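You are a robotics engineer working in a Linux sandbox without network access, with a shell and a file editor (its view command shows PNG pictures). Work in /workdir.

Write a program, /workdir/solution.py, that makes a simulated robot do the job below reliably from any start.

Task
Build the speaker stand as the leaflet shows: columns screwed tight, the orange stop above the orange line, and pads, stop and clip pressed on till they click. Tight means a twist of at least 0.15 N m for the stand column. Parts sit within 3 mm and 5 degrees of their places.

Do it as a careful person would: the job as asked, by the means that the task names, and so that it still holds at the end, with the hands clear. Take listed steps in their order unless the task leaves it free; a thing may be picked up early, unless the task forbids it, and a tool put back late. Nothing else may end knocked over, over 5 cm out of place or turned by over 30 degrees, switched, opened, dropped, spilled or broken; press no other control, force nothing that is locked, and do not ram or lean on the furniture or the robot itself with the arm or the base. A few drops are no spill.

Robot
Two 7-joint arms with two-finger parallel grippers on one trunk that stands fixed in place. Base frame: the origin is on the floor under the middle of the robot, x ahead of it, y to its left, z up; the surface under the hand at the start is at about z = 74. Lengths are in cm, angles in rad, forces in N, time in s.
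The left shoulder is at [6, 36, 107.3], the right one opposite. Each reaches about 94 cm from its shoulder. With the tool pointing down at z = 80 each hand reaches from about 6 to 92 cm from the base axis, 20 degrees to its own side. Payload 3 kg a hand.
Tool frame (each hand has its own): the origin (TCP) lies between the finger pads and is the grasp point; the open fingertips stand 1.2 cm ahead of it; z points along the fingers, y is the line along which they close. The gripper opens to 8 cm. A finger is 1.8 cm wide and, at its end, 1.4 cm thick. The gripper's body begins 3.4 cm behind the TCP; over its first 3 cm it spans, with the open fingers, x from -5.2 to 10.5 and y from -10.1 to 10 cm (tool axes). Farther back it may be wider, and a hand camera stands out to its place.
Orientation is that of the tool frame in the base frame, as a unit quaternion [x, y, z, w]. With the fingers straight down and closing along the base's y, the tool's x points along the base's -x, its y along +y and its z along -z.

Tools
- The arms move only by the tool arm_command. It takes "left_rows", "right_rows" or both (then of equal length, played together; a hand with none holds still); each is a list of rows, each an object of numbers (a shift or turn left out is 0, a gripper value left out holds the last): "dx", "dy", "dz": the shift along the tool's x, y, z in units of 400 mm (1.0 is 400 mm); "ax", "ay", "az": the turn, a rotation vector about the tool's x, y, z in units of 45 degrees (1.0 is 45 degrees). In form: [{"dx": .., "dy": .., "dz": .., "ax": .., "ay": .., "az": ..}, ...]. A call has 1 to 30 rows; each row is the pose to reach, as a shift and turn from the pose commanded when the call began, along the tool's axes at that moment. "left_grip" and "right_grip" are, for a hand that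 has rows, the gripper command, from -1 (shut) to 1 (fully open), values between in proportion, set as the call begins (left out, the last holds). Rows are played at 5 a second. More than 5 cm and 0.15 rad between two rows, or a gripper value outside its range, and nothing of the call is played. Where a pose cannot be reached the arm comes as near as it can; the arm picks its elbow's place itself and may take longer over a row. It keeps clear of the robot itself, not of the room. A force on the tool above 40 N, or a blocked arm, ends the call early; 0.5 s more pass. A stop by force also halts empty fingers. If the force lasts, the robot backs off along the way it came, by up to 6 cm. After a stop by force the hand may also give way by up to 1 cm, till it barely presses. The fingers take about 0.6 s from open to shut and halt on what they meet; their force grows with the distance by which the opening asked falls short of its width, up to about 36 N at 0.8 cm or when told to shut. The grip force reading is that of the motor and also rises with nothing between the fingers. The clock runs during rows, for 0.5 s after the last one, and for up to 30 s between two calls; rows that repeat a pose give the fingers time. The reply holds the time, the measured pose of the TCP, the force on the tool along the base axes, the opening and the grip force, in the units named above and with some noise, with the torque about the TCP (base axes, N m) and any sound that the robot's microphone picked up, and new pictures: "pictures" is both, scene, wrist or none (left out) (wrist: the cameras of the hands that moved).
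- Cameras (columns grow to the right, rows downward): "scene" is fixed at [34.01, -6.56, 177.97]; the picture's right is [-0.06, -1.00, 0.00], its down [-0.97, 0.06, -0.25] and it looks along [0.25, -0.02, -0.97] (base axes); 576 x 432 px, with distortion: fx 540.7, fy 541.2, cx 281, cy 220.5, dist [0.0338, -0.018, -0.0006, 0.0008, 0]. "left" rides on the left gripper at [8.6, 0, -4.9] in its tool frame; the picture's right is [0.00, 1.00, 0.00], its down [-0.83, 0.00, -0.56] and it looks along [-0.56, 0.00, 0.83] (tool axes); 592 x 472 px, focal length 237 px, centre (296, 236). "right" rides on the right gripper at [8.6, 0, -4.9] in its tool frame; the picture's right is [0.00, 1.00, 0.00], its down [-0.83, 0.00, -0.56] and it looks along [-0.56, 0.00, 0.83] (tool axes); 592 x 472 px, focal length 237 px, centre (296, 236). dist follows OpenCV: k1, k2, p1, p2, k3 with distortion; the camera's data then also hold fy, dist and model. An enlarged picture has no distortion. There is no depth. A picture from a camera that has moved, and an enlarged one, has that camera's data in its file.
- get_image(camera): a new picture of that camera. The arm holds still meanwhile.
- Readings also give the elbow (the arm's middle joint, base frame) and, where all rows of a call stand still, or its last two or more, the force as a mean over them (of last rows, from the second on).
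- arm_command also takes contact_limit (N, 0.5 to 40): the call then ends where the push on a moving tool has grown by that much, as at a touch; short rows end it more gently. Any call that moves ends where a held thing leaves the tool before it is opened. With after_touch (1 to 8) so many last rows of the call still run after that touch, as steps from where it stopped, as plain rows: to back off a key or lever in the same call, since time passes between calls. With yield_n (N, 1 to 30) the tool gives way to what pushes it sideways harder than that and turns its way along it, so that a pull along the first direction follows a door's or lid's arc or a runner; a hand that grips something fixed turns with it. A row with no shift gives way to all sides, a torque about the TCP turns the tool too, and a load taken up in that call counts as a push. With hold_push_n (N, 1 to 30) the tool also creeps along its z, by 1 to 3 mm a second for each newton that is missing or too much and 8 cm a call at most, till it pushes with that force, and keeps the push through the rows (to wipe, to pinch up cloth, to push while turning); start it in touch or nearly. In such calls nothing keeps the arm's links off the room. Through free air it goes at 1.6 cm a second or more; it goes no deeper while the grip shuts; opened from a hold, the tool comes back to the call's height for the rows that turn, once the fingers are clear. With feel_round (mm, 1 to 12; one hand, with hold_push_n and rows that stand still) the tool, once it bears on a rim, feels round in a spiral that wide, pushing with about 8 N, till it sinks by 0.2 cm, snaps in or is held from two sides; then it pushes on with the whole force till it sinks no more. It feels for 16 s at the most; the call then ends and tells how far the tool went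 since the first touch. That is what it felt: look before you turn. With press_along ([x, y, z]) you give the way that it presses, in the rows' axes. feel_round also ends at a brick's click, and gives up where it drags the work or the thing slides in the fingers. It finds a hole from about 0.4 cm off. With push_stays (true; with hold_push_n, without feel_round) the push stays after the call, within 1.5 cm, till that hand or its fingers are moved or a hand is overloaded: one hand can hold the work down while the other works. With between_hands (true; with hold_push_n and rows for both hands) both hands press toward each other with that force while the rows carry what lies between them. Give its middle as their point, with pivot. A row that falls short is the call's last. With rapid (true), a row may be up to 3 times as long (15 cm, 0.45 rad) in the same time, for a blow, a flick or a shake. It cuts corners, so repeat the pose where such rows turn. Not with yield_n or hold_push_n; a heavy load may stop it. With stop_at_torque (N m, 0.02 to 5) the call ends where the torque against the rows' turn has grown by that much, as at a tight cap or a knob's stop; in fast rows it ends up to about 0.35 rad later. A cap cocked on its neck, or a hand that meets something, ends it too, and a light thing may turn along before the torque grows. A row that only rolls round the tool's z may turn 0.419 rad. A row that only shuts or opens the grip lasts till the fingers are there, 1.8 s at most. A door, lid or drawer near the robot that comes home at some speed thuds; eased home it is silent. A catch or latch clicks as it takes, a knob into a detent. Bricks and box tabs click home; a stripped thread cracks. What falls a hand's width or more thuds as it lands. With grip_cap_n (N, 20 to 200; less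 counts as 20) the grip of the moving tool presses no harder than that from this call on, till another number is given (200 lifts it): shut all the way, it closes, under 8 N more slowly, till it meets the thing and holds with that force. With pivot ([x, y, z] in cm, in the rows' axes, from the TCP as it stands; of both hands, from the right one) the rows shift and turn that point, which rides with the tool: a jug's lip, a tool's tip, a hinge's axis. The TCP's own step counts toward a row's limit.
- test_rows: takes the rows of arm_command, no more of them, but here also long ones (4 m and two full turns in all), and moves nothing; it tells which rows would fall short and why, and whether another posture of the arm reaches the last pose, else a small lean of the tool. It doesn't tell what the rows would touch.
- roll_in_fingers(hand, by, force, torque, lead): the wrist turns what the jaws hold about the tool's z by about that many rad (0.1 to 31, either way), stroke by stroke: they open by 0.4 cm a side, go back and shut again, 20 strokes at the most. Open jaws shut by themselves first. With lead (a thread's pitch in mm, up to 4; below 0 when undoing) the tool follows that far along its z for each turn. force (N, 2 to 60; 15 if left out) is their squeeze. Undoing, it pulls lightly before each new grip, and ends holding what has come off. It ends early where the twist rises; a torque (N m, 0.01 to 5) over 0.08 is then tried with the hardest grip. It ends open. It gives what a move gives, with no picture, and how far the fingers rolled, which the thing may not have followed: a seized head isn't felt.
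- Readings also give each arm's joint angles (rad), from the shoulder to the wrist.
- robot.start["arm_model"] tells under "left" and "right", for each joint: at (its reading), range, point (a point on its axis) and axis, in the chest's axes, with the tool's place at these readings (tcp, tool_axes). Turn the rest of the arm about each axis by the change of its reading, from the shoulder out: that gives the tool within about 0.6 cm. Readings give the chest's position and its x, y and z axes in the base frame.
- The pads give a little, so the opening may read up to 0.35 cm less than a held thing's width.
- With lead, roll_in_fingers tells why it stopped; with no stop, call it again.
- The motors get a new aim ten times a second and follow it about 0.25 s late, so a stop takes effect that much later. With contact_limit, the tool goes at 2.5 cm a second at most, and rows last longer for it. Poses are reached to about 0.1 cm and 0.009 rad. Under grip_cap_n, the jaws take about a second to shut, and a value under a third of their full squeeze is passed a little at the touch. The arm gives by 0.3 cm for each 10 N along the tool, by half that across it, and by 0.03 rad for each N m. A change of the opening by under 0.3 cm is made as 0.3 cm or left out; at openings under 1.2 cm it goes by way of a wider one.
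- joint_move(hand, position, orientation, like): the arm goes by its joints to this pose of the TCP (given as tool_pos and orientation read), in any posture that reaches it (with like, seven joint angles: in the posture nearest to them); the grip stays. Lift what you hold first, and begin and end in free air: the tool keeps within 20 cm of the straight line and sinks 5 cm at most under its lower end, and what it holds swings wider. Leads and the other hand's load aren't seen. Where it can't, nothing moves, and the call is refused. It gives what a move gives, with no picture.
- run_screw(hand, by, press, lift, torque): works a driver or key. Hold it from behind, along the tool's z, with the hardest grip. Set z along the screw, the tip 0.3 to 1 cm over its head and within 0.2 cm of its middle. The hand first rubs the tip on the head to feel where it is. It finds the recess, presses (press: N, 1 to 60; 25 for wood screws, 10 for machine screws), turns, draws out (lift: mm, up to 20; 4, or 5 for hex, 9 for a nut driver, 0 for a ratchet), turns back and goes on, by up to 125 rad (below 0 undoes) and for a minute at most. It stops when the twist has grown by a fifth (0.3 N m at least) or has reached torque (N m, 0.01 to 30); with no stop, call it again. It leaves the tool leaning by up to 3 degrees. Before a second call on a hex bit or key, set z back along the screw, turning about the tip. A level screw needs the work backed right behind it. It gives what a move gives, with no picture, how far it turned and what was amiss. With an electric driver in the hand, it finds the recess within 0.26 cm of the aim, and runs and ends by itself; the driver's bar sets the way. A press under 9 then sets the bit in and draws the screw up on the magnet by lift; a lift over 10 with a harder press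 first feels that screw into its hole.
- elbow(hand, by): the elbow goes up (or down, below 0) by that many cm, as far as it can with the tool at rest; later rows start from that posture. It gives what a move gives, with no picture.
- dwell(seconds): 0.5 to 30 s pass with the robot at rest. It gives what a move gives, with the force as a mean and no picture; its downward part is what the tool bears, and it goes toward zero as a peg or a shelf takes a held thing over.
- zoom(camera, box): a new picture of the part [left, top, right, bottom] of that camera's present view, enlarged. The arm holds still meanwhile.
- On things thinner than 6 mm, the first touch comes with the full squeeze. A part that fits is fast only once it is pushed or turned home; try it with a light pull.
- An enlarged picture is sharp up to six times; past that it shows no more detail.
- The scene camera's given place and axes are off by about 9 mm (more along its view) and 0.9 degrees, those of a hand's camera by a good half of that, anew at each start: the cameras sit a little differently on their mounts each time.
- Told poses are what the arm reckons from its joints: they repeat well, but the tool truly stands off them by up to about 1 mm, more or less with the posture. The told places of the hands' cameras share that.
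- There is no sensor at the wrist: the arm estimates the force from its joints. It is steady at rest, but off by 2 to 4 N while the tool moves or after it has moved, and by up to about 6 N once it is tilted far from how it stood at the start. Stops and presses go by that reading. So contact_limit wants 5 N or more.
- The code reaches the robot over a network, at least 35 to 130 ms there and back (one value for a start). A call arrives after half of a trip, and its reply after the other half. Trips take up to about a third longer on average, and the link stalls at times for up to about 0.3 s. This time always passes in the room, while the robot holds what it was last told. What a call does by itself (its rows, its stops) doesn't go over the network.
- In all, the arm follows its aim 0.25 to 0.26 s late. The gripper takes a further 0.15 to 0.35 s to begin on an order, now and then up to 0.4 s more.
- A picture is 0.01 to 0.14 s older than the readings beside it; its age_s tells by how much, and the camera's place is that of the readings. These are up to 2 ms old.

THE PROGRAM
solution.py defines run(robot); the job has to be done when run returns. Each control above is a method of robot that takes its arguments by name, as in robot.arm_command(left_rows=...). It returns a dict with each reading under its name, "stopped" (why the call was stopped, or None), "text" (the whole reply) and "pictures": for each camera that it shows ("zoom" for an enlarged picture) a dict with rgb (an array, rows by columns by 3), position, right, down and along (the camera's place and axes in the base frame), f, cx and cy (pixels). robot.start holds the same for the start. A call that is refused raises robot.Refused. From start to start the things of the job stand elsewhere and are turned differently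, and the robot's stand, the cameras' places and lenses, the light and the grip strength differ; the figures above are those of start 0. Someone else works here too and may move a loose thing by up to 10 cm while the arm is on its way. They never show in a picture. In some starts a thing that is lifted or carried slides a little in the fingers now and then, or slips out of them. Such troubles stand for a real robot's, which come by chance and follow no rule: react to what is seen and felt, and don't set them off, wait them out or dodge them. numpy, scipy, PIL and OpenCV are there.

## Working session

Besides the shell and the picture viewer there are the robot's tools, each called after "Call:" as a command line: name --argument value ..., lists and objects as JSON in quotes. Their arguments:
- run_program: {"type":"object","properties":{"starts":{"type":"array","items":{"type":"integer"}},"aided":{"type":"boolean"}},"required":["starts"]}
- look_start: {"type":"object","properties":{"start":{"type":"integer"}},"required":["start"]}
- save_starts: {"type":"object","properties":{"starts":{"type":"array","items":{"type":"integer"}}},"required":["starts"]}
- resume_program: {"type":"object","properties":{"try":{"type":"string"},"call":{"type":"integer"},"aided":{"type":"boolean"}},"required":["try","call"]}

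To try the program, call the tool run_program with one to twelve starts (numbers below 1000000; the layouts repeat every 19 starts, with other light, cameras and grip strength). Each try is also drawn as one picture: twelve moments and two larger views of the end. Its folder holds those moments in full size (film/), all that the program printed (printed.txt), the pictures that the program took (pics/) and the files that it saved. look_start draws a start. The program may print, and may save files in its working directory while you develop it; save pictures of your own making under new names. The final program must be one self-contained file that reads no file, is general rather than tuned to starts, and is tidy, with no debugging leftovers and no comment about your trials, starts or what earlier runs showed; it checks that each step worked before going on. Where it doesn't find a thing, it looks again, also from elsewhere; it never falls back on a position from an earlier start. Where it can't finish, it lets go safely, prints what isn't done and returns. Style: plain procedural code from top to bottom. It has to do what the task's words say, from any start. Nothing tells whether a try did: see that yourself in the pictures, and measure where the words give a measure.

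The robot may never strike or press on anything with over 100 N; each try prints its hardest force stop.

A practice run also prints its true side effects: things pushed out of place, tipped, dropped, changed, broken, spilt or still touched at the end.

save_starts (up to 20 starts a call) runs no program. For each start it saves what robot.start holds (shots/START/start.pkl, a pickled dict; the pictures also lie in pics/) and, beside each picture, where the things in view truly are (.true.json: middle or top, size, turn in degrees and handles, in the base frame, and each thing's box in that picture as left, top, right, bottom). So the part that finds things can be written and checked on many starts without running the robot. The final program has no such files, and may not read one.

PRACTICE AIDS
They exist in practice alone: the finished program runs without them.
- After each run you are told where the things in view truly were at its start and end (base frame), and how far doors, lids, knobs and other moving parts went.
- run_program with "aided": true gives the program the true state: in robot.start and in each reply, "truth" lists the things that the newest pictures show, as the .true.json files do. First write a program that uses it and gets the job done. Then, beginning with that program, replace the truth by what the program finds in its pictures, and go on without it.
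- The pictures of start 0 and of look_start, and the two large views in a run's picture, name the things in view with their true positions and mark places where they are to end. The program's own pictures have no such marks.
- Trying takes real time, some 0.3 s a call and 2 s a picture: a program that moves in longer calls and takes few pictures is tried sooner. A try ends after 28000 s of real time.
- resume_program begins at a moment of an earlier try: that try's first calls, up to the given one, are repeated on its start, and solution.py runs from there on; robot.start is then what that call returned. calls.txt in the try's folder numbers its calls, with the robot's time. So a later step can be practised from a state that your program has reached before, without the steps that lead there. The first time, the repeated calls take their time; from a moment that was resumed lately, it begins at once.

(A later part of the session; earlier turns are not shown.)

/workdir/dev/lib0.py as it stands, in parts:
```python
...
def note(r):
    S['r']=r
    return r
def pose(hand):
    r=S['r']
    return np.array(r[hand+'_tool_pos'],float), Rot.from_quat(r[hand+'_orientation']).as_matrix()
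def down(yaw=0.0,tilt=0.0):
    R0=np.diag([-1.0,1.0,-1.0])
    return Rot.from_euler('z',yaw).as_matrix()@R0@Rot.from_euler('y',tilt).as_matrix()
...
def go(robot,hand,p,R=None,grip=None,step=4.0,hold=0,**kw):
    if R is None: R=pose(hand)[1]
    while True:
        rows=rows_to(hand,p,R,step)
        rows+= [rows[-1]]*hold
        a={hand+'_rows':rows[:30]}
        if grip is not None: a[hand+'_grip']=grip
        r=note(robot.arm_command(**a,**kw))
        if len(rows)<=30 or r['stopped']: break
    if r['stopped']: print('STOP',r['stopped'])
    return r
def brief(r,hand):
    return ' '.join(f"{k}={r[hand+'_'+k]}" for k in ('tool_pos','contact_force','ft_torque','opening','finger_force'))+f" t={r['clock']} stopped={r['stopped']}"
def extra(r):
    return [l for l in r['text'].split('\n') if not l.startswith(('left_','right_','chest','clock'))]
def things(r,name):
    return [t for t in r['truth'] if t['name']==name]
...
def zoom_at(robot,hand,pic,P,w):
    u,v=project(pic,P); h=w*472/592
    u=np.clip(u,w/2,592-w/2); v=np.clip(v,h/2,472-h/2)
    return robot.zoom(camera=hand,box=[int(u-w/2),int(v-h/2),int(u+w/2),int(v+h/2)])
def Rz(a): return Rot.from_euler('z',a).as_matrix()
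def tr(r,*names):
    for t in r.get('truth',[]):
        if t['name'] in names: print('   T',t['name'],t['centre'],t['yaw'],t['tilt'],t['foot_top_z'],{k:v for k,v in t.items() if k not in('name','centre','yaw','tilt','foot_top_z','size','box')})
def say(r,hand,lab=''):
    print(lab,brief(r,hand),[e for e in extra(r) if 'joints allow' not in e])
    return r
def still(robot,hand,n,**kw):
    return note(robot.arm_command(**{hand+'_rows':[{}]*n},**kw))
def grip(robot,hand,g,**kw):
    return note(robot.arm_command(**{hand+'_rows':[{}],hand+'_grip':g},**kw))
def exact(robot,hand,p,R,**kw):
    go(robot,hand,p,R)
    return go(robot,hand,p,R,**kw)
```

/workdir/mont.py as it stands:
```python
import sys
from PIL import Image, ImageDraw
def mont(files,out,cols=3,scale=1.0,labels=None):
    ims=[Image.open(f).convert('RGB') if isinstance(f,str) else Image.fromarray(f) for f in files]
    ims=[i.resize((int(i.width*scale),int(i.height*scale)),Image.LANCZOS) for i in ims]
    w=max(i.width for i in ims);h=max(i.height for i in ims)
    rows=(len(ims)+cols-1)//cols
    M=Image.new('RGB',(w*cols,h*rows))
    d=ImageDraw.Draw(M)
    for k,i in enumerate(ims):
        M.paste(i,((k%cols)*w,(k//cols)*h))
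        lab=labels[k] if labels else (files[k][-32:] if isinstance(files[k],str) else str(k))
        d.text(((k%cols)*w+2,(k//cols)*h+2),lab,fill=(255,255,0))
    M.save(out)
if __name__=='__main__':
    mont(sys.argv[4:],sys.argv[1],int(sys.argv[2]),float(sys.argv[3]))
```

```bash
cd /workdir; grep -v '   T' runs/006_start7/printed.txt | cut -c1-330; cat runs/006_start7/calls.txt | cut -c1-100; ls runs/006_start7/pics/*.png | tr '\n' ' '; python3 mont.py pics/m1.png 3 1 $(ls runs/006_start7/pics/*.png | grep -v 000_ | head -9)
```

```text
at col tool_pos=[61.74, 7.74, 81.54] contact_force=[1.2, -1.0, 1.0] ft_torque=[0.24, 0.19, 0.05] opening=4.8 finger_force=0.1 t=5.4 stopped=None []
grip tool_pos=[61.74, 7.74, 81.54] contact_force=[0.8, -0.5, 0.7] ft_torque=[0.1, 0.2, 0.12] opening=2.4 finger_force=36.9 t=7.1 stopped=None []
lift tool_pos=[61.79, 7.77, 85.98] contact_force=[1.3, -0.7, -0.8] ft_torque=[0.1, 0.2, 0.05] opening=2.4 finger_force=36.5 t=8.2 stopped=None []
over tool_pos=[53.77, -4.47, 83.07] contact_force=[-0.3, -0.3, 0.3] ft_torque=[0.1, 0.02, 0.06] opening=2.4 finger_force=36.8 t=12.6 stopped=None []
[53.80486247 -4.48139604  0.        ]
STOP stopped in row 1 (left hand): the force on the tool changed by as much as was asked; the commanded pose now lies on the row's line, as far along as the tool got
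touch tool_pos=[53.8, -4.5, 82.09] contact_force=[0.6, -0.4, 1.0] ft_torque=[0.0, 0.03, 0.18] opening=2.4 finger_force=37.0 t=14.0 stopped=stopped in row 1 (left hand): the force on the tool changed by as much as was asked; the commanded pose now lies on the row's line, as far along as the tool got ["stopped in row 1 (left hand)
feel tool_pos=[53.77, -4.47, 82.08] contact_force=[0.3, -0.6, 0.3] ft_torque=[0.08, 0.01, 0.06] opening=2.4 finger_force=37.3 t=24.5 stopped=stopped in row 5 (left hand): it sank and bears again, or is held from two sides; the commanded pose is now the measured one ['the left tool went since the first touch: [-0.04, 0.03, 0.0]',
roll tool_pos=[53.88, -4.49, 81.77] contact_force=[-0.1, 0.0, 0.0] ft_torque=[0.03, 0.12, 0.01] opening=3.81 finger_force=0.0 t=91.0 stopped=None ['fingers rolled: 20.246', 'strokes: 7']
roll tool_pos=[53.88, -4.47, 81.71] contact_force=[1.5, -0.4, 0.9] ft_torque=[0.1, 0.21, 0.01] opening=3.76 finger_force=0.2 t=126.8 stopped=the twist at the wrist rose to the torque asked for ['fingers rolled: 4.555', 'strokes: 4', 'stopped: the twist at the wrist rose to the torque asked for']
1 1.8 s arm_command
2 3.5 s arm_command
3 4.7 s arm_command
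4 5.4 s arm_command
5 7.1 s arm_command
6 8.2 s arm_command
7 9.3 s arm_command
8 10.7 s arm_command
9 11.8 s arm_command
10 12.6 s arm_command
11 12.7 s zoom
12 14.0 s arm_command
13 24.5 s arm_command
14 91.0 s roll_in_fingers
15 91.1 s get_image
16 126.8 s roll_in_fingers
17 126.9 s get_image
runs/006_start7/pics/000_left.png runs/006_start7/pics/000_right.png runs/006_start7/pics/000_scene.png runs/006_start7/pics/006_left.png runs/006_start7/pics/006_scene.png runs/006_start7/pics/007_left.png runs/006_start7/pics/011_left.png runs/006_start7/pics/011_scene.png runs/006_start7/pics/012_zoom.png runs/006_start7/pics/013_left.png runs/006_start7/pics/014_left.png runs/006_start7/pics/018_left.png runs/006_start7/pics/021_left.png 
```

View /workdir/pics/m1.png

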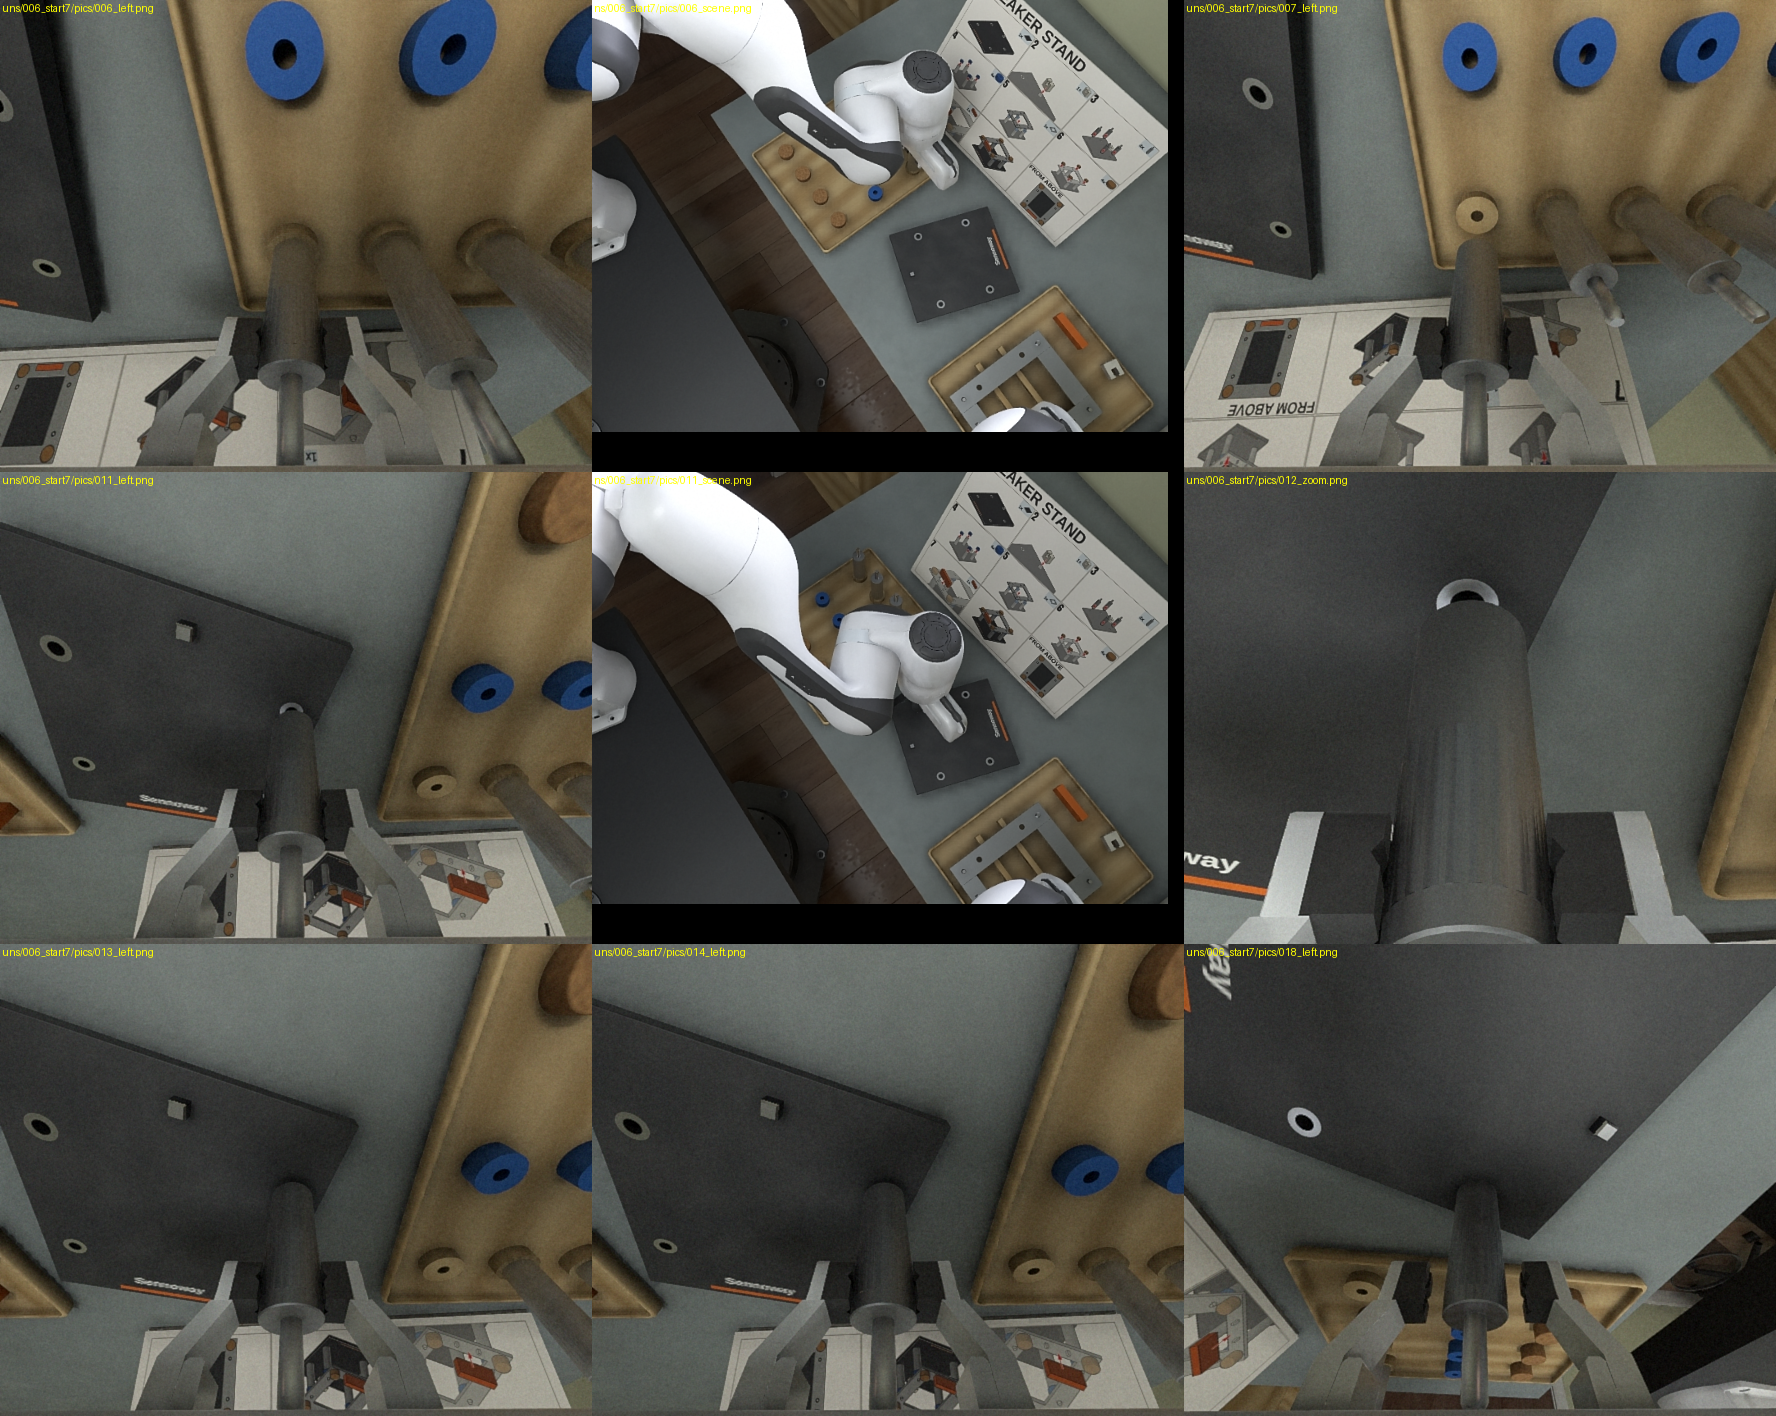

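```bash
cd /workdir; cat >> dev/lib0.py <<'EOF'
def truth(robot):
    out={}
    for c in ('scene','left','right'):
        for t in robot.get_image(camera=c)['truth']: out[(t['name'],tuple(t['centre']))]=t
    return {'truth':list(out.values())}
def flat(t):
    c=np.array(t['centre'],float); c[2]=0; return c
def wrap(a,p=2*np.pi): return (a+p/2)%p-p/2
EOF
cat > dev/e3.py <<'EOF'
def pick(robot,H,c,z,R,up,g=0.2,name=None):
    p=pose(H)[0]
    if p[2]<up-1: go(robot,H,[p[0],p[1],up])
    go(robot,H,c+[0,0,up],R,grip=g)
    go(robot,H,c+[0,0,z+2],R)
    say(go(robot,H,c+[0,0,z],R,contact_limit=8),H,'at '+name)
    say(grip(robot,H,-1,pictures='wrist'),H,'grip'); 
    say(go(robot,H,c+[0,0,z+3],R,step=1.5),H,'lift')
    r=go(robot,H,c+[0,0,up],R,pictures='wrist'); tr(r,name)
def press(robot,H,h,z,R,up,name,force=25,feel=4):
    go(robot,H,h+[0,0,up],R)
    r=say(exact(robot,H,h+[0,0,z+1.8],R,pictures='wrist'),H,'over'); tr(r,name); print(h)
    r=say(go(robot,H,h+[0,0,z-0.1],R,contact_limit=6),H,'touch')
    r=say(still(robot,H,5,hold_push_n=force,feel_round=feel,pictures='wrist'),H,'feel'); tr(r,name,'stand base plate','top frame')
def leave(robot,H,up,g=0.2,name=None):
    say(grip(robot,H,g),H,'open')
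    p=pose(H)[0]; r=go(robot,H,[p[0],p[1],up],pictures='wrist'); tr(r,name)
def run(robot):
    r=note(robot.start)
    go(robot,'left',[45,35,105],down()); go(robot,'right',[45,-40,105],down())
    T=truth(robot)
    t=things(T,'stand base plate')[0]; pl=flat(t); py=np.radians(t['yaw']); Rp=Rz(py)
    t=things(T,'cable clip')[0]; H='right'
    pick(robot,H,flat(t),76.5,down(wrap(np.radians(t['yaw'])+np.pi/2,np.pi)),90,name='cable clip')
    press(robot,H,pl+Rp@[0,8.2,0],77.5,down(wrap(py+np.pi/2,np.pi)),90,'cable clip')
    leave(robot,H,95,name='cable clip')
    go(robot,'right',[45,-40,105],down())
    holes=[pl+Rp@[a*6.76,b*4.82,0] for a in(1,-1) for b in (1,-1)]
    holes.sort(key=lambda h:-np.hypot(h[0]-6,h[1]-36))
    cols=sorted([flat(t) for t in things(T,'stand column')],key=lambda c:c[1])
    H='left'; R=down()
    for c,h in zip(cols,holes):
        pick(robot,H,c,81.6,R,94,name='stand column')
        go(robot,H,h+[0,0,94],R)
        r=say(exact(robot,H,h+[0,0,83.2],R),H,'over')
        r=say(go(robot,H,h+[0,0,81],R,contact_limit=6),H,'touch')
        if pose(H)[0][2]>82.3: r=say(still(robot,H,5,hold_push_n=8,feel_round=4,pictures='wrist'),H,'feel')
        for k in range(3):
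            r=say(note(robot.roll_in_fingers(hand=H,by=31,force=15,torque=0.2,lead=1.25)),H,'roll')
            if r['stopped']: break
        leave(robot,H,94,name='stand column')
    T=truth(robot); tr(T,'stand base plate')
EOF
cat dev/lib0.py dev/e3.py > solution.py
```

```text
(no output)
```

Call:
run_program --starts '[14]' --aided true

```text
start 14: the program ran to its end; ended at 507 s after 78 calls; force stops 0; side effects: none; picture: runs/007_start14/film.png
truly, at the start (base frame, cm): stand base plate middle [53.7, -5.9, 75.1], turned -85.0 degrees; top frame middle [50.2, -36.2, 76.5], turned 85.0 degrees; damper ring middle [53.9, 29.9, 75.1], turned -96.0 degrees; damper ring middle [53.3, 24.0, 75.1], turned -96.0 degrees; damper ring middle [52.6, 18.0, 75.1], turned -96.0 degrees; damper ring middle [51.9, 12.0, 75.1], turned -96.0 degrees; stand column middle [63.4, 28.9, 79.6], turned -96.0 degrees; cork pad middle [45.0, 30.9, 75.1], turned -96.0 degrees; stand column middle [62.7, 22.9, 79.6], turned -96.0 degrees; cork pad middle [44.3, 25.0, 75.1], turned -96.0 degrees; stand column middle [62.0, 17.0, 79.6], turned -96.0 degrees; cork pad middle [43.6, 19.0, 75.1], turned -96.0 degrees; stand column middle [61.4, 11.0, 79.6], turned -96.0 degrees; cork pad middle [43.0, 13.0, 75.1], turned -96.0 degrees; front stop middle [64.2, -27.8, 75.7], turned -86.0 degrees; cable clip middle [65.0, -38.8, 75.8], turned -86.0 degrees
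truly, at the end (base frame, cm): stand base plate middle [53.7, -5.9, 75.1], turned -85.0 degrees; top frame middle [50.2, -36.2, 76.5], turned 85.0 degrees; damper ring middle [53.9, 29.9, 75.1], turned -96.0 degrees; damper ring middle [53.3, 24.0, 75.1], turned -96.0 degrees; damper ring middle [52.6, 18.0, 75.1], turned -96.0 degrees; damper ring middle [51.9, 12.0, 75.1], turned -96.0 degrees; stand column middle [48.3, 0.4, 79.7], turned -97.0 degrees; cork pad middle [45.0, 30.9, 75.1], turned -96.0 degrees; stand column middle [57.8, 1.3, 79.7], turned -97.0 degrees; cork pad middle [44.3, 25.0, 75.1], turned -96.0 degrees; stand column middle [49.5, -13.0, 79.7], turned -92.0 degrees; cork pad middle [43.7, 19.0, 75.1], turned -96.0 degrees; stand column middle [59.1, -12.2, 79.7], turned -96.0 degrees; cork pad middle [43.0, 13.0, 75.1], turned -96.0 degrees; front stop middle [64.2, -27.8, 75.7], turned -86.0 degrees; cable clip middle [61.8, -5.1, 76.8], turned -85.0 degrees
84.8] {}
   T stand column [59.1, -12.2, 79.7] -96.0 0 [74.5, 84.8] {}
at stand column tool_pos=[63.42, 28.86, 81.68] contact_force=[0.8, 0.1, 2.1] ft_torque=[-0.08, 0.1, 0.08] opening=4.77 finger_force=0.1 t=393.6 stopped=None []
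grip tool_pos=[63.42, 28.86, 81.67] contact_force=[1.3, 1.2, 1.9] ft_torque=[-0.2, 0.15, 0.06] opening=2.37 finger_force=37.8 t=394.8 stopped=None []
lift tool_pos=[63.46, 28.97, 84.57] contact_force=[1.0, 2.1, -2.0] ft_torque=[-0.34, 0.14, -0.03] opening=2.37 finger_force=37.9 t=395.8 stopped=None []
   T stand column [63.3, 28.8, 91.9] -97.0 0 [86.8, 97.1] {}
   T stand column [57.9, 1.2, 79.7] -97.0 0 [74.5, 84.8] {}
   T stand column [49.5, -13.0, 79.7] -92.0 0 [74.5, 84.8] {}
   T stand column [59.1, -12.2, 79.7] -96.0 0 [74.5, 84.8] {}
over tool_pos=[48.32, 0.4, 83.15] contact_force=[0.4, 1.2, -0.2] ft_torque=[-0.28, 0.09, 0.11] opening=2.37 finger_force=37.9 t=401.3 stopped=None []
STOP stopped in row 1 (left hand): the force on the tool changed by as much as was asked; the commanded pose now lies on the row's line, as far along as the tool got
touch tool_pos=[48.34, 0.41, 82.19] contact_force=[0.7, 1.6, 1.7] ft_torque=[-0.27, 0.33, -0.08] opening=2.37 finger_force=38.0 t=402.6 stopped=stopped in row 1 (left hand): the force on the tool changed by as much as was asked; the commanded pose now lies on the row's line, as far along as the tool got ["stopped in row 1 (left hand): the force on the tool changed by as much as was asked; the commanded pose now lies on the row's line, as far along as the tool got"]
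roll tool_pos=[48.33, 0.47, 81.78] contact_force=[0.6, 2.0, 0.4] ft_torque=[-0.36, 0.1, 0.25] opening=3.78 finger_force=0.2 t=468.0 stopped=None ['fingers rolled: 20.42', 'strokes: 7']
roll tool_pos=[48.29, 0.4, 81.7] contact_force=[1.6, 1.4, 1.4] ft_torque=[-0.39, 0.28, 0.03] opening=3.68 finger_force=0.0 t=503.2 stopped=the twist at the wrist rose to the torque asked for ['fingers rolled: 4.102', 'strokes: 4', 'stopped: the twist at the wrist rose to the torque asked for']
open tool_pos=[48.29, 0.4, 81.69] contact_force=[1.7, 1.3, 1.4] ft_torque=[-0.4, 0.3, 0.04] opening=4.77 finger_force=0.0 t=504.2 stopped=None []
   T stand column [48.3, 0.4, 79.7] -97.0 0 [74.5, 84.8] {}
   T stand column [57.8, 1.3, 79.7] -97.0 0 [74.5, 84.8] {}
   T stand column [49.5, -13.0, 79.7] -92.0 0 [74.5, 84.8] {}
   T stand column [59.1, -12.2, 79.7] -96.0 0 [74.5, 84.8] {}
   T stand base plate [53.7, -5.9, 75.1] -85.0 0 [74.0, 76.2] {}
```

```bash
cd /workdir; d=$(ls -d runs/* | tail -1); grep -v 'STOP' $d/printed.txt | grep -v 'T stand column' | sed 's/stopped=stopped.*\(\[.the\|\["st\|\[.st\)/\1/' | cut -c1-330; tail -1 $d/calls.txt
```

```text
at cable clip tool_pos=[64.95, -38.8, 76.47] contact_force=[4.1, -0.7, 1.3] ft_torque=[0.06, 0.39, 0.05] opening=4.8 finger_force=0.1 t=7.9 stopped=None []
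grip tool_pos=[64.99, -38.76, 76.49] contact_force=[2.4, -0.9, -0.6] ft_torque=[0.27, 0.13, -0.04] opening=2.59 finger_force=38.3 t=9.1 stopped=None []
lift tool_pos=[64.97, -38.83, 79.44] contact_force=[1.8, -0.8, -1.2] ft_torque=[0.04, 0.16, 0.04] opening=2.59 finger_force=38.4 t=10.3 stopped=None []
   T cable clip [65.1, -38.8, 89.4] -86.0 0 [88.0, 90.8] {}
over tool_pos=[61.87, -5.21, 79.31] contact_force=[1.1, 0.6, -0.8] ft_torque=[0.07, 0.01, 0.12] opening=2.59 finger_force=38.1 t=16.0 stopped=None []
   T cable clip [62.0, -5.2, 78.7] -85.0 0 [77.3, 80.1] {}
[61.86879652 -5.18532291  0.        ]
touch tool_pos=[61.89, -5.1, 78.23] contact_force=[3.0, -0.4, 0.7] ft_torque=[0.19, 0.32, 0.03] opening=2.59 finger_force=37.7 t=17.4 ["stopped in row 1 (right hand): the force on the tool changed by as much as was asked; the commanded pose now lies on the row's line, as far along as the tool got"]
feel tool_pos=[61.72, -5.17, 77.43] contact_force=[3.2, -1.3, 2.1] ft_torque=[0.15, 0.24, 0.0] opening=2.59 finger_force=38.1 t=23.4 ['the right tool went since the first touch: [-0.17, -0.06, -0.8]', 'heard: snap', 'stopped in row 5 (right hand): it sank and bears again, or is held from two sides; the commanded pose is now the 
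   T stand base plate [53.7, -5.9, 75.1] -85.0 0 [74.0, 76.2] {}
   T top frame [50.2, -36.2, 76.5] 85.0 0 [75.8, 77.2] {}
   T cable clip [61.9, -5.2, 76.8] -85.0 0 [75.4, 78.2] {}
open tool_pos=[61.72, -5.18, 77.42] contact_force=[3.1, -1.8, 1.0] ft_torque=[0.14, 0.24, 0.01] opening=4.8 finger_force=0.0 t=24.6 stopped=None []
   T cable clip [61.9, -5.2, 76.8] -85.0 0 [75.4, 78.2] {}
at stand column tool_pos=[61.38, 11.03, 81.62] contact_force=[0.9, -0.1, 2.4] ft_torque=[-0.1, 0.26, 0.06] opening=4.8 finger_force=0.1 t=34.2 stopped=None []
grip tool_pos=[61.38, 11.03, 81.63] contact_force=[0.3, -0.4, 2.6] ft_torque=[-0.12, 0.21, 0.1] opening=2.37 finger_force=38.3 t=35.9 stopped=None []
lift tool_pos=[61.41, 11.07, 84.54] contact_force=[0.6, 1.0, -1.3] ft_torque=[-0.25, 0.21, 0.12] opening=2.37 finger_force=38.7 t=36.9 stopped=None []
over tool_pos=[59.1, -12.12, 83.18] contact_force=[1.5, 0.3, -0.4] ft_torque=[-0.12, 0.22, 0.16] opening=2.37 finger_force=38.3 t=43.3 stopped=None []
touch tool_pos=[59.11, -12.23, 82.15] contact_force=[0.3, 1.0, 0.1] ft_torque=[-0.26, 0.28, -0.03] opening=2.37 finger_force=38.2 t=44.6 ["stopped in row 1 (left hand): the force on the tool changed by as much as was asked; the commanded pose now lies on the row's line, as far along as the tool got"]
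roll tool_pos=[59.12, -12.24, 81.82] contact_force=[1.3, 0.2, 0.2] ft_torque=[-0.33, 0.22, 0.05] opening=3.78 finger_force=0.1 t=109.8 stopped=None ['fingers rolled: 20.246', 'strokes: 7']
roll tool_pos=[59.13, -12.16, 81.81] contact_force=[0.0, 0.7, -0.3] ft_torque=[-0.21, 0.18, 0.09] opening=3.78 finger_force=0.1 t=145.0 stopped=the twist at the wrist rose to the torque asked for ['fingers rolled: 4.555', 'strokes: 4', 'stopped: the twist at the wrist rose to the torque asked for']
open tool_pos=[59.13, -12.16, 81.81] contact_force=[-0.1, 0.8, -0.3] ft_torque=[-0.23, 0.17, 0.09] opening=4.77 finger_force=0.0 t=146.2 stopped=None []
at stand column tool_pos=[61.98, 17.01, 81.65] contact_force=[-0.5, 1.1, -0.3] ft_torque=[-0.35, 0.08, 0.19] opening=4.77 finger_force=0.1 t=153.7 stopped=None []
grip tool_pos=[61.98, 17.01, 81.61] contact_force=[-0.2, 0.9, -0.3] ft_torque=[-0.37, 0.13, 0.17] opening=2.37 finger_force=38.4 t=155.1 stopped=None []
lift tool_pos=[61.97, 17.0, 84.56] contact_force=[0.6, 0.0, -1.7] ft_torque=[-0.18, 0.12, 0.08] opening=2.37 finger_force=38.7 t=156.1 stopped=None []
over tool_pos=[49.47, -12.95, 83.1] contact_force=[0.5, 1.0, -0.1] ft_torque=[-0.24, 0.07, 0.22] opening=2.37 finger_force=38.5 t=161.6 stopped=None []
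touch tool_pos=[49.49, -13.09, 82.13] contact_force=[0.3, 0.6, 0.4] ft_torque=[-0.17, 0.15, 0.24] opening=2.37 finger_force=37.6 t=163.0 ["stopped in row 1 (left hand): the force on the tool changed by as much as was asked; the commanded pose now lies on the row's line, as far along as the tool got"]
roll tool_pos=[49.57, -13.05, 81.75] contact_force=[0.0, 0.9, 0.8] ft_torque=[-0.37, 0.04, 0.0] opening=3.74 finger_force=0.0 t=228.4 stopped=None ['fingers rolled: 20.42', 'strokes: 7']
roll tool_pos=[49.55, -12.97, 81.66] contact_force=[0.4, 0.6, -0.6] ft_torque=[-0.16, 0.14, -0.08] opening=3.68 finger_force=0.0 t=263.9 stopped=the twist at the wrist rose to the torque asked for ['fingers rolled: 4.102', 'strokes: 4', 'stopped: the twist at the wrist rose to the torque asked for']
open tool_pos=[49.55, -12.97, 81.66] contact_force=[0.3, 0.5, -0.6] ft_torque=[-0.16, 0.15, -0.08] opening=4.8 finger_force=0.0 t=265.1 stopped=None []
at stand column tool_pos=[62.67, 22.88, 81.53] contact_force=[1.5, -0.5, 1.1] ft_torque=[0.15, 0.19, 0.11] opening=4.8 finger_force=0.0 t=272.6 stopped=None []
grip tool_pos=[62.65, 22.9, 81.54] contact_force=[1.3, -0.4, 0.9] ft_torque=[0.18, 0.17, 0.11] opening=2.37 finger_force=37.6 t=274.3 stopped=None []
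lift tool_pos=[62.67, 22.87, 84.66] contact_force=[0.2, 1.8, -2.5] ft_torque=[-0.19, -0.04, -0.04] opening=2.37 finger_force=37.7 t=275.5 stopped=None []
over tool_pos=[57.86, 1.25, 83.23] contact_force=[0.8, 1.5, -1.4] ft_torque=[-0.25, 0.28, -0.08] opening=2.37 finger_force=37.8 t=281.9 stopped=None []
touch tool_pos=[57.9, 1.24, 82.05] contact_force=[0.4, 1.5, 1.4] ft_torque=[-0.24, 0.23, -0.06] opening=2.37 finger_force=38.0 t=283.2 ["stopped in row 1 (left hand): the force on the tool changed by as much as was asked; the commanded pose now lies on the row's line, as far along as the tool got"]
roll tool_pos=[57.94, 1.26, 81.67] contact_force=[0.7, 0.8, 0.7] ft_torque=[-0.26, 0.1, -0.01] opening=3.78 finger_force=0.0 t=349.2 stopped=None ['fingers rolled: 20.246', 'strokes: 7']
roll tool_pos=[57.93, 1.22, 81.61] contact_force=[0.5, 1.2, -1.7] ft_torque=[-0.34, 0.2, -0.06] opening=3.78 finger_force=0.0 t=384.8 stopped=the twist at the wrist rose to the torque asked for ['fingers rolled: 4.538', 'strokes: 4', 'stopped: the twist at the wrist rose to the torque asked for']
open tool_pos=[57.92, 1.22, 81.61] contact_force=[0.4, 1.0, -1.6] ft_torque=[-0.32, 0.18, -0.07] opening=4.77 finger_force=0.1 t=385.9 stopped=None []
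at stand column tool_pos=[63.42, 28.86, 81.68] contact_force=[0.8, 0.1, 2.1] ft_torque=[-0.08, 0.1, 0.08] opening=4.77 finger_force=0.1 t=393.6 stopped=None []
grip tool_pos=[63.42, 28.86, 81.67] contact_force=[1.3, 1.2, 1.9] ft_torque=[-0.2, 0.15, 0.06] opening=2.37 finger_force=37.8 t=394.8 stopped=None []
lift tool_pos=[63.46, 28.97, 84.57] contact_force=[1.0, 2.1, -2.0] ft_torque=[-0.34, 0.14, -0.03] opening=2.37 finger_force=37.9 t=395.8 stopped=None []
over tool_pos=[48.32, 0.4, 83.15] contact_force=[0.4, 1.2, -0.2] ft_torque=[-0.28, 0.09, 0.11] opening=2.37 finger_force=37.9 t=401.3 stopped=None []
touch tool_pos=[48.34, 0.41, 82.19] contact_force=[0.7, 1.6, 1.7] ft_torque=[-0.27, 0.33, -0.08] opening=2.37 finger_force=38.0 t=402.6 ["stopped in row 1 (left hand): the force on the tool changed by as much as was asked; the commanded pose now lies on the row's line, as far along as the tool got"]
roll tool_pos=[48.33, 0.47, 81.78] contact_force=[0.6, 2.0, 0.4] ft_torque=[-0.36, 0.1, 0.25] opening=3.78 finger_force=0.2 t=468.0 stopped=None ['fingers rolled: 20.42', 'strokes: 7']
roll tool_pos=[48.29, 0.4, 81.7] contact_force=[1.6, 1.4, 1.4] ft_torque=[-0.39, 0.28, 0.03] opening=3.68 finger_force=0.0 t=503.2 stopped=the twist at the wrist rose to the torque asked for ['fingers rolled: 4.102', 'strokes: 4', 'stopped: the twist at the wrist rose to the torque asked for']
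open tool_pos=[48.29, 0.4, 81.69] contact_force=[1.7, 1.3, 1.4] ft_torque=[-0.4, 0.3, 0.04] opening=4.77 finger_force=0.0 t=504.2 stopped=None []
   T stand base plate [53.7, -5.9, 75.1] -85.0 0 [74.0, 76.2] {}
78 506.6 s get_image
```

```bash
cd /workdir; python3 - <<'EOF'
s=open('dev/lib0.py').read()
s=s.replace("""    if r['stopped']: print('STOP',r['stopped'])\n""","""    if r['stopped'] and 'changed by' not in r['stopped']: print('STOP',r['stopped'])\n""")
s=s.replace("""    return ' '.join(f"{k}={r[hand+'_'+k]}" for k in ('tool_pos','contact_force','ft_torque','opening','finger_force'))+f" t={r['clock']} stopped={r['stopped']}\"""","""    return ' '.join(f"{r[hand+'_'+k]}" for k in ('tool_pos','contact_force','opening'))+f" t={r['clock']}\"""")
s=s.replace("[e for e in extra(r) if 'joints allow' not in e]","[e.split('; the comm')[0].split('hand): ')[-1][:70] for e in extra(r) if 'joints allow' not in e]")
s=s.replace("if t['name'] in names: print","if t['name'] in names and (t['centre'][2]>76 or 'plate' in t['name']): print")
open('dev/lib0.py','w').write(s)
s=open('dev/e3.py').read()
s=s[:s.index('def run(')]
s+='''
def run(robot):
    print(list(robot.start.keys()))
    r=note(robot.dwell(seconds=0.5))
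    go(robot,'left',[45,35,105],down())
    T=truth(robot)
    t=things(T,'stand base plate')[0]; pl=flat(t); py=np.radians(t['yaw']); Rp=Rz(py)
    holes=sorted([flat(t) for t in things(T,'stand column')],key=lambda h:-np.hypot(h[0]-6,h[1]-36))
    rings=sorted([flat(t) for t in things(T,'damper ring')],key=lambda c:-c[1])
    pads=sorted([flat(t) for t in things(T,'cork pad')],key=lambda c:-c[1])
    H='left'
    for k,(c,h) in enumerate(zip(rings,holes)):
        R=down(0 if k<3 else -0.9)
        pick(robot,H,c,75.9,R,90,name='damper ring')
        R=down()
        go(robot,H,h+[0,0,90],R)
        r=say(exact(robot,H,h+[0,0,87.3],R,pictures='wrist'),H,'over')
        if k==0: zoom_at(robot,H,r['pictures'][H],h+[0,0,85],150)
        r=say(go(robot,H,h+[0,0,83],R,contact_limit=6),H,'touch')
        if pose(H)[0][2]>84.5: r=say(still(robot,H,5,hold_push_n=8,feel_round=4,pictures='wrist'),H,'feel')
        leave(robot,H,90,name='damper ring')
    go(robot,'left',[45,35,105],down())
    H='right'; t=things(truth(robot),'top frame')[0]; fy=np.radians(t['yaw']); f=flat(t)
    g=f+Rz(fy)@[6.75,0,0]
    R=down(fy+np.pi/2-np.pi*1.0) if False else down(wrap(fy-np.pi/2))
    print('turn',wrap(py-fy))
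    R=down(wrap(fy-np.pi/2+np.pi/2*0))
    say(go(robot,H,g+[0,0,85],R,grip=0.5),H,'above frame')
    pick(robot,H,g,76.3,R,91,g=0.5,name='top frame')
    g2=pl+Rp@[6.75,0,0]; turn=wrap(py-fy); y0=wrap(fy-np.pi/2)
    if turn<0: turn+=2*np.pi
    go(robot,H,(g+g2)/2+[0,0,91],down(y0+turn/2)); R=down(y0+turn)
    go(robot,H,g2+[0,0,91],R)
    r=say(exact(robot,H,g2+[0,0,86.2],R,pictures='both'),H,'over'); tr(r,'top frame')
    r=say(go(robot,H,g2+[0,0,83],R,contact_limit=6,pictures='wrist'),H,'touch'); tr(r,'top frame')
    r=say(still(robot,H,5,hold_push_n=10,feel_round=4,pictures='wrist'),H,'feel'); tr(r,'top frame','stand base plate')
    leave(robot,H,95,g=0.5,name='top frame')
    go(robot,'right',[45,-40,105],down())
    t=things(truth(robot),'top frame')[0]; f=flat(t); Rf=Rz(np.radians(t['yaw'])); top=t['foot_top_z'][1]; print(t)
    studs=sorted([f+Rf@[a*6.76,b*8.25,0] for a in(1,-1) for b in (1,-1)],key=lambda h:-np.hypot(h[0]-6,h[1]-36))
    H='left'
    for k,(c,h) in enumerate(zip(pads,studs)):
        R=down(0 if k<3 else -1.2)
        pick(robot,H,c,75.9,R,90,name='cork pad')
        press(robot,H,h,top-0.8+1.5,down(),90,'cork pad')
        leave(robot,H,90,name='none')
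    go(robot,'left',[45,35,105],down())
    H='right'; t=things(truth(robot),'front stop')[0]
    pick(robot,H,flat(t),76.5,down(wrap(np.radians(t['yaw']),np.pi)),92,name='front stop')
    press(robot,H,f+Rf@[0,-8.95,0],top-0.8+2.1,down(wrap(py,np.pi)),92,'front stop')
    leave(robot,H,95,name='front stop')
    go(robot,'right',[45,-40,105],down())
'''
open('dev/e4.py','w').write(s)
EOF
cat dev/lib0.py dev/e4.py > solution.py
```

```text
(no output)
```

Call:
resume_program --try "runs/007_start14" --call 78 --aided true

```text
start 14: the program ran to its end; ended at 798 s after 151 calls; force stops 1, the hardest at 51 N; side effects: none; picture: runs/008_start14/film.png
truly, at the start (base frame, cm): stand base plate middle [53.7, -5.9, 75.1], turned -85.0 degrees; top frame middle [50.2, -36.2, 76.5], turned 85.0 degrees; damper ring middle [53.9, 29.9, 75.1], turned -96.0 degrees; damper ring middle [53.3, 24.0, 75.1], turned -96.0 degrees; damper ring middle [52.6, 18.0, 75.1], turned -96.0 degrees; damper ring middle [51.9, 12.0, 75.1], turned -96.0 degrees; stand column middle [63.4, 28.9, 79.6], turned -96.0 degrees; cork pad middle [45.0, 30.9, 75.1], turned -96.0 degrees; stand column middle [62.7, 22.9, 79.6], turned -96.0 degrees; cork pad middle [44.3, 25.0, 75.1], turned -96.0 degrees; stand column middle [62.0, 17.0, 79.6], turned -96.0 degrees; cork pad middle [43.6, 19.0, 75.1], turned -96.0 degrees; stand column middle [61.4, 11.0, 79.6], turned -96.0 degrees; cork pad middle [43.0, 13.0, 75.1], turned -96.0 degrees; front stop middle [64.2, -27.8, 75.7], turned -86.0 degrees; cable clip middle [65.0, -38.8, 75.8], turned -86.0 degrees
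truly, at the end (base frame, cm): stand base plate middle [53.7, -5.8, 75.1], turned -85.0 degrees; top frame middle [60.9, -1.8, 76.1], turned -107.0 degrees; damper ring middle [59.0, -12.1, 83.1], turned -93.0 degrees; damper ring middle [49.5, -13.0, 83.1], turned -96.0 degrees; damper ring middle [57.9, 1.3, 83.1], turned -97.0 degrees; damper ring middle [48.3, 0.4, 83.1], turned -44.0 degrees; stand column middle [48.3, 0.4, 79.7], turned -97.0 degrees; cork pad middle [67.0, -10.6, 76.7], turned -115.0 degrees; stand column middle [57.8, 1.3, 79.7], turned -97.0 degrees; cork pad middle [61.5, 1.7, 76.1], turned -97.0 degrees; stand column middle [49.5, -13.0, 79.7], turned -92.0 degrees; cork pad middle [45.8, -11.3, 76.1], turned -97.0 degrees; stand column middle [59.1, -12.1, 79.7], turned -95.0 degrees; cork pad middle [45.5, 0.4, 76.1], turned -27.0 degrees; front stop middle [64.2, -27.8, 75.7], turned -86.0 degrees; cable clip middle [61.8, -5.1, 76.8], turned -85.0 degrees
.6, 1.0] 4.8 t=736.9 []
at cork pad [42.95, 13.0, 75.9] [0.4, 1.6, 0.6] 4.8 t=743.2 []
grip [43.02, 13.08, 75.94] [0.2, 1.4, 1.0] 2.88 t=744.9 []
lift [42.92, 12.98, 78.88] [0.3, 1.8, -0.5] 2.88 t=745.9 []
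   T cork pad [67.0, -10.6, 76.7] -115.0 0 [76.0, 77.4] {}
   T cork pad [61.5, 1.7, 76.1] -97.0 0 [75.4, 76.8] {}
   T cork pad [45.8, -11.3, 76.1] -97.0 0 [75.4, 76.8] {}
   T cork pad [43.1, 12.9, 89.2] -96.0 0 [88.5, 89.9] {}
over [44.96, 0.21, 87.7] [0.9, 0.8, 0.1] 2.88 t=751.6 []
   T cork pad [67.0, -10.6, 76.7] -115.0 0 [76.0, 77.4] {}
   T cork pad [61.5, 1.7, 76.1] -97.0 0 [75.4, 76.8] {}
   T cork pad [45.8, -11.3, 76.1] -97.0 0 [75.4, 76.8] {}
   T cork pad [45.0, 0.2, 86.9] -28.0 0 [86.2, 87.6] {}
[44.89222092  0.21524128  0.        ]
touch [44.81, 0.18, 85.79] [0.0, 1.0, 1.3] 2.88 t=752.9 []
feel [45.39, 0.47, 80.26] [1.8, 2.5, 0.2] 2.88 t=765.1 ['the left tool went since the first touch: [0.5, 0.29, 0.01]', 'stops so far: 1, the hardest at 51 N', 'the force on the tool passed its limit at 51 N (the readings are from ']
   T stand base plate [53.7, -5.8, 75.1] -85.0 0 [74.0, 76.2] {}
   T top frame [60.9, -1.8, 76.1] -107.0 0 [75.4, 76.8] {}
   T cork pad [67.0, -10.6, 76.7] -115.0 0 [76.0, 77.4] {}
   T cork pad [61.5, 1.7, 76.1] -97.0 0 [75.4, 76.8] {}
   T cork pad [45.8, -11.3, 76.1] -97.0 0 [75.4, 76.8] {}
   T cork pad [45.5, 0.5, 79.5] -27.0 1 [78.7, 80.2] {}
open [45.39, 0.46, 80.26] [1.7, 2.6, 0.2] 4.8 t=766.1 ['stops so far: 1, the hardest at 51 N']
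at front stop [51.53, -26.34, 97.69] [-0.3, 0.2, 0.6] 4.77 t=773.1 ['right hand out of reach, approached as far as the arm can: row 1 (row ', 'stops so far: 1, the hardest at 51 N']
grip [51.53, -26.34, 97.7] [-0.2, 0.2, 0.5] 0.0 t=774.7 ['stops so far: 1, the hardest at 51 N']
lift [52.14, -26.18, 96.51] [0.0, -0.2, 0.6] 0.0 t=775.7 ['right hand out of reach, approached as far as the arm can: row 2 (row ', 'stops so far: 1, the hardest at 51 N']
over [44.76, -6.66, 88.3] [0.2, -0.4, -0.3] 0.0 t=779.8 ['stops so far: 1, the hardest at 51 N']
[44.78405745 -6.5800439   0.        ]
touch [44.78, -6.52, 86.39] [1.1, -0.4, 1.6] 0.0 t=781.1 ['stops so far: 1, the hardest at 51 N']
feel [44.77, -6.58, 78.42] [1.0, 0.3, 0.3] 0.0 t=793.7 ['stops so far: 1, the hardest at 51 N']
   T stand base plate [53.7, -5.8, 75.1] -85.0 0 [74.0, 76.2] {}
   T top frame [60.9, -1.8, 76.1] -107.0 0 [75.4, 76.8] {}
open [44.77, -6.58, 78.42] [1.0, 0.3, 0.3] 4.8 t=794.9 ['stops so far: 1, the hardest at 51 N']
```

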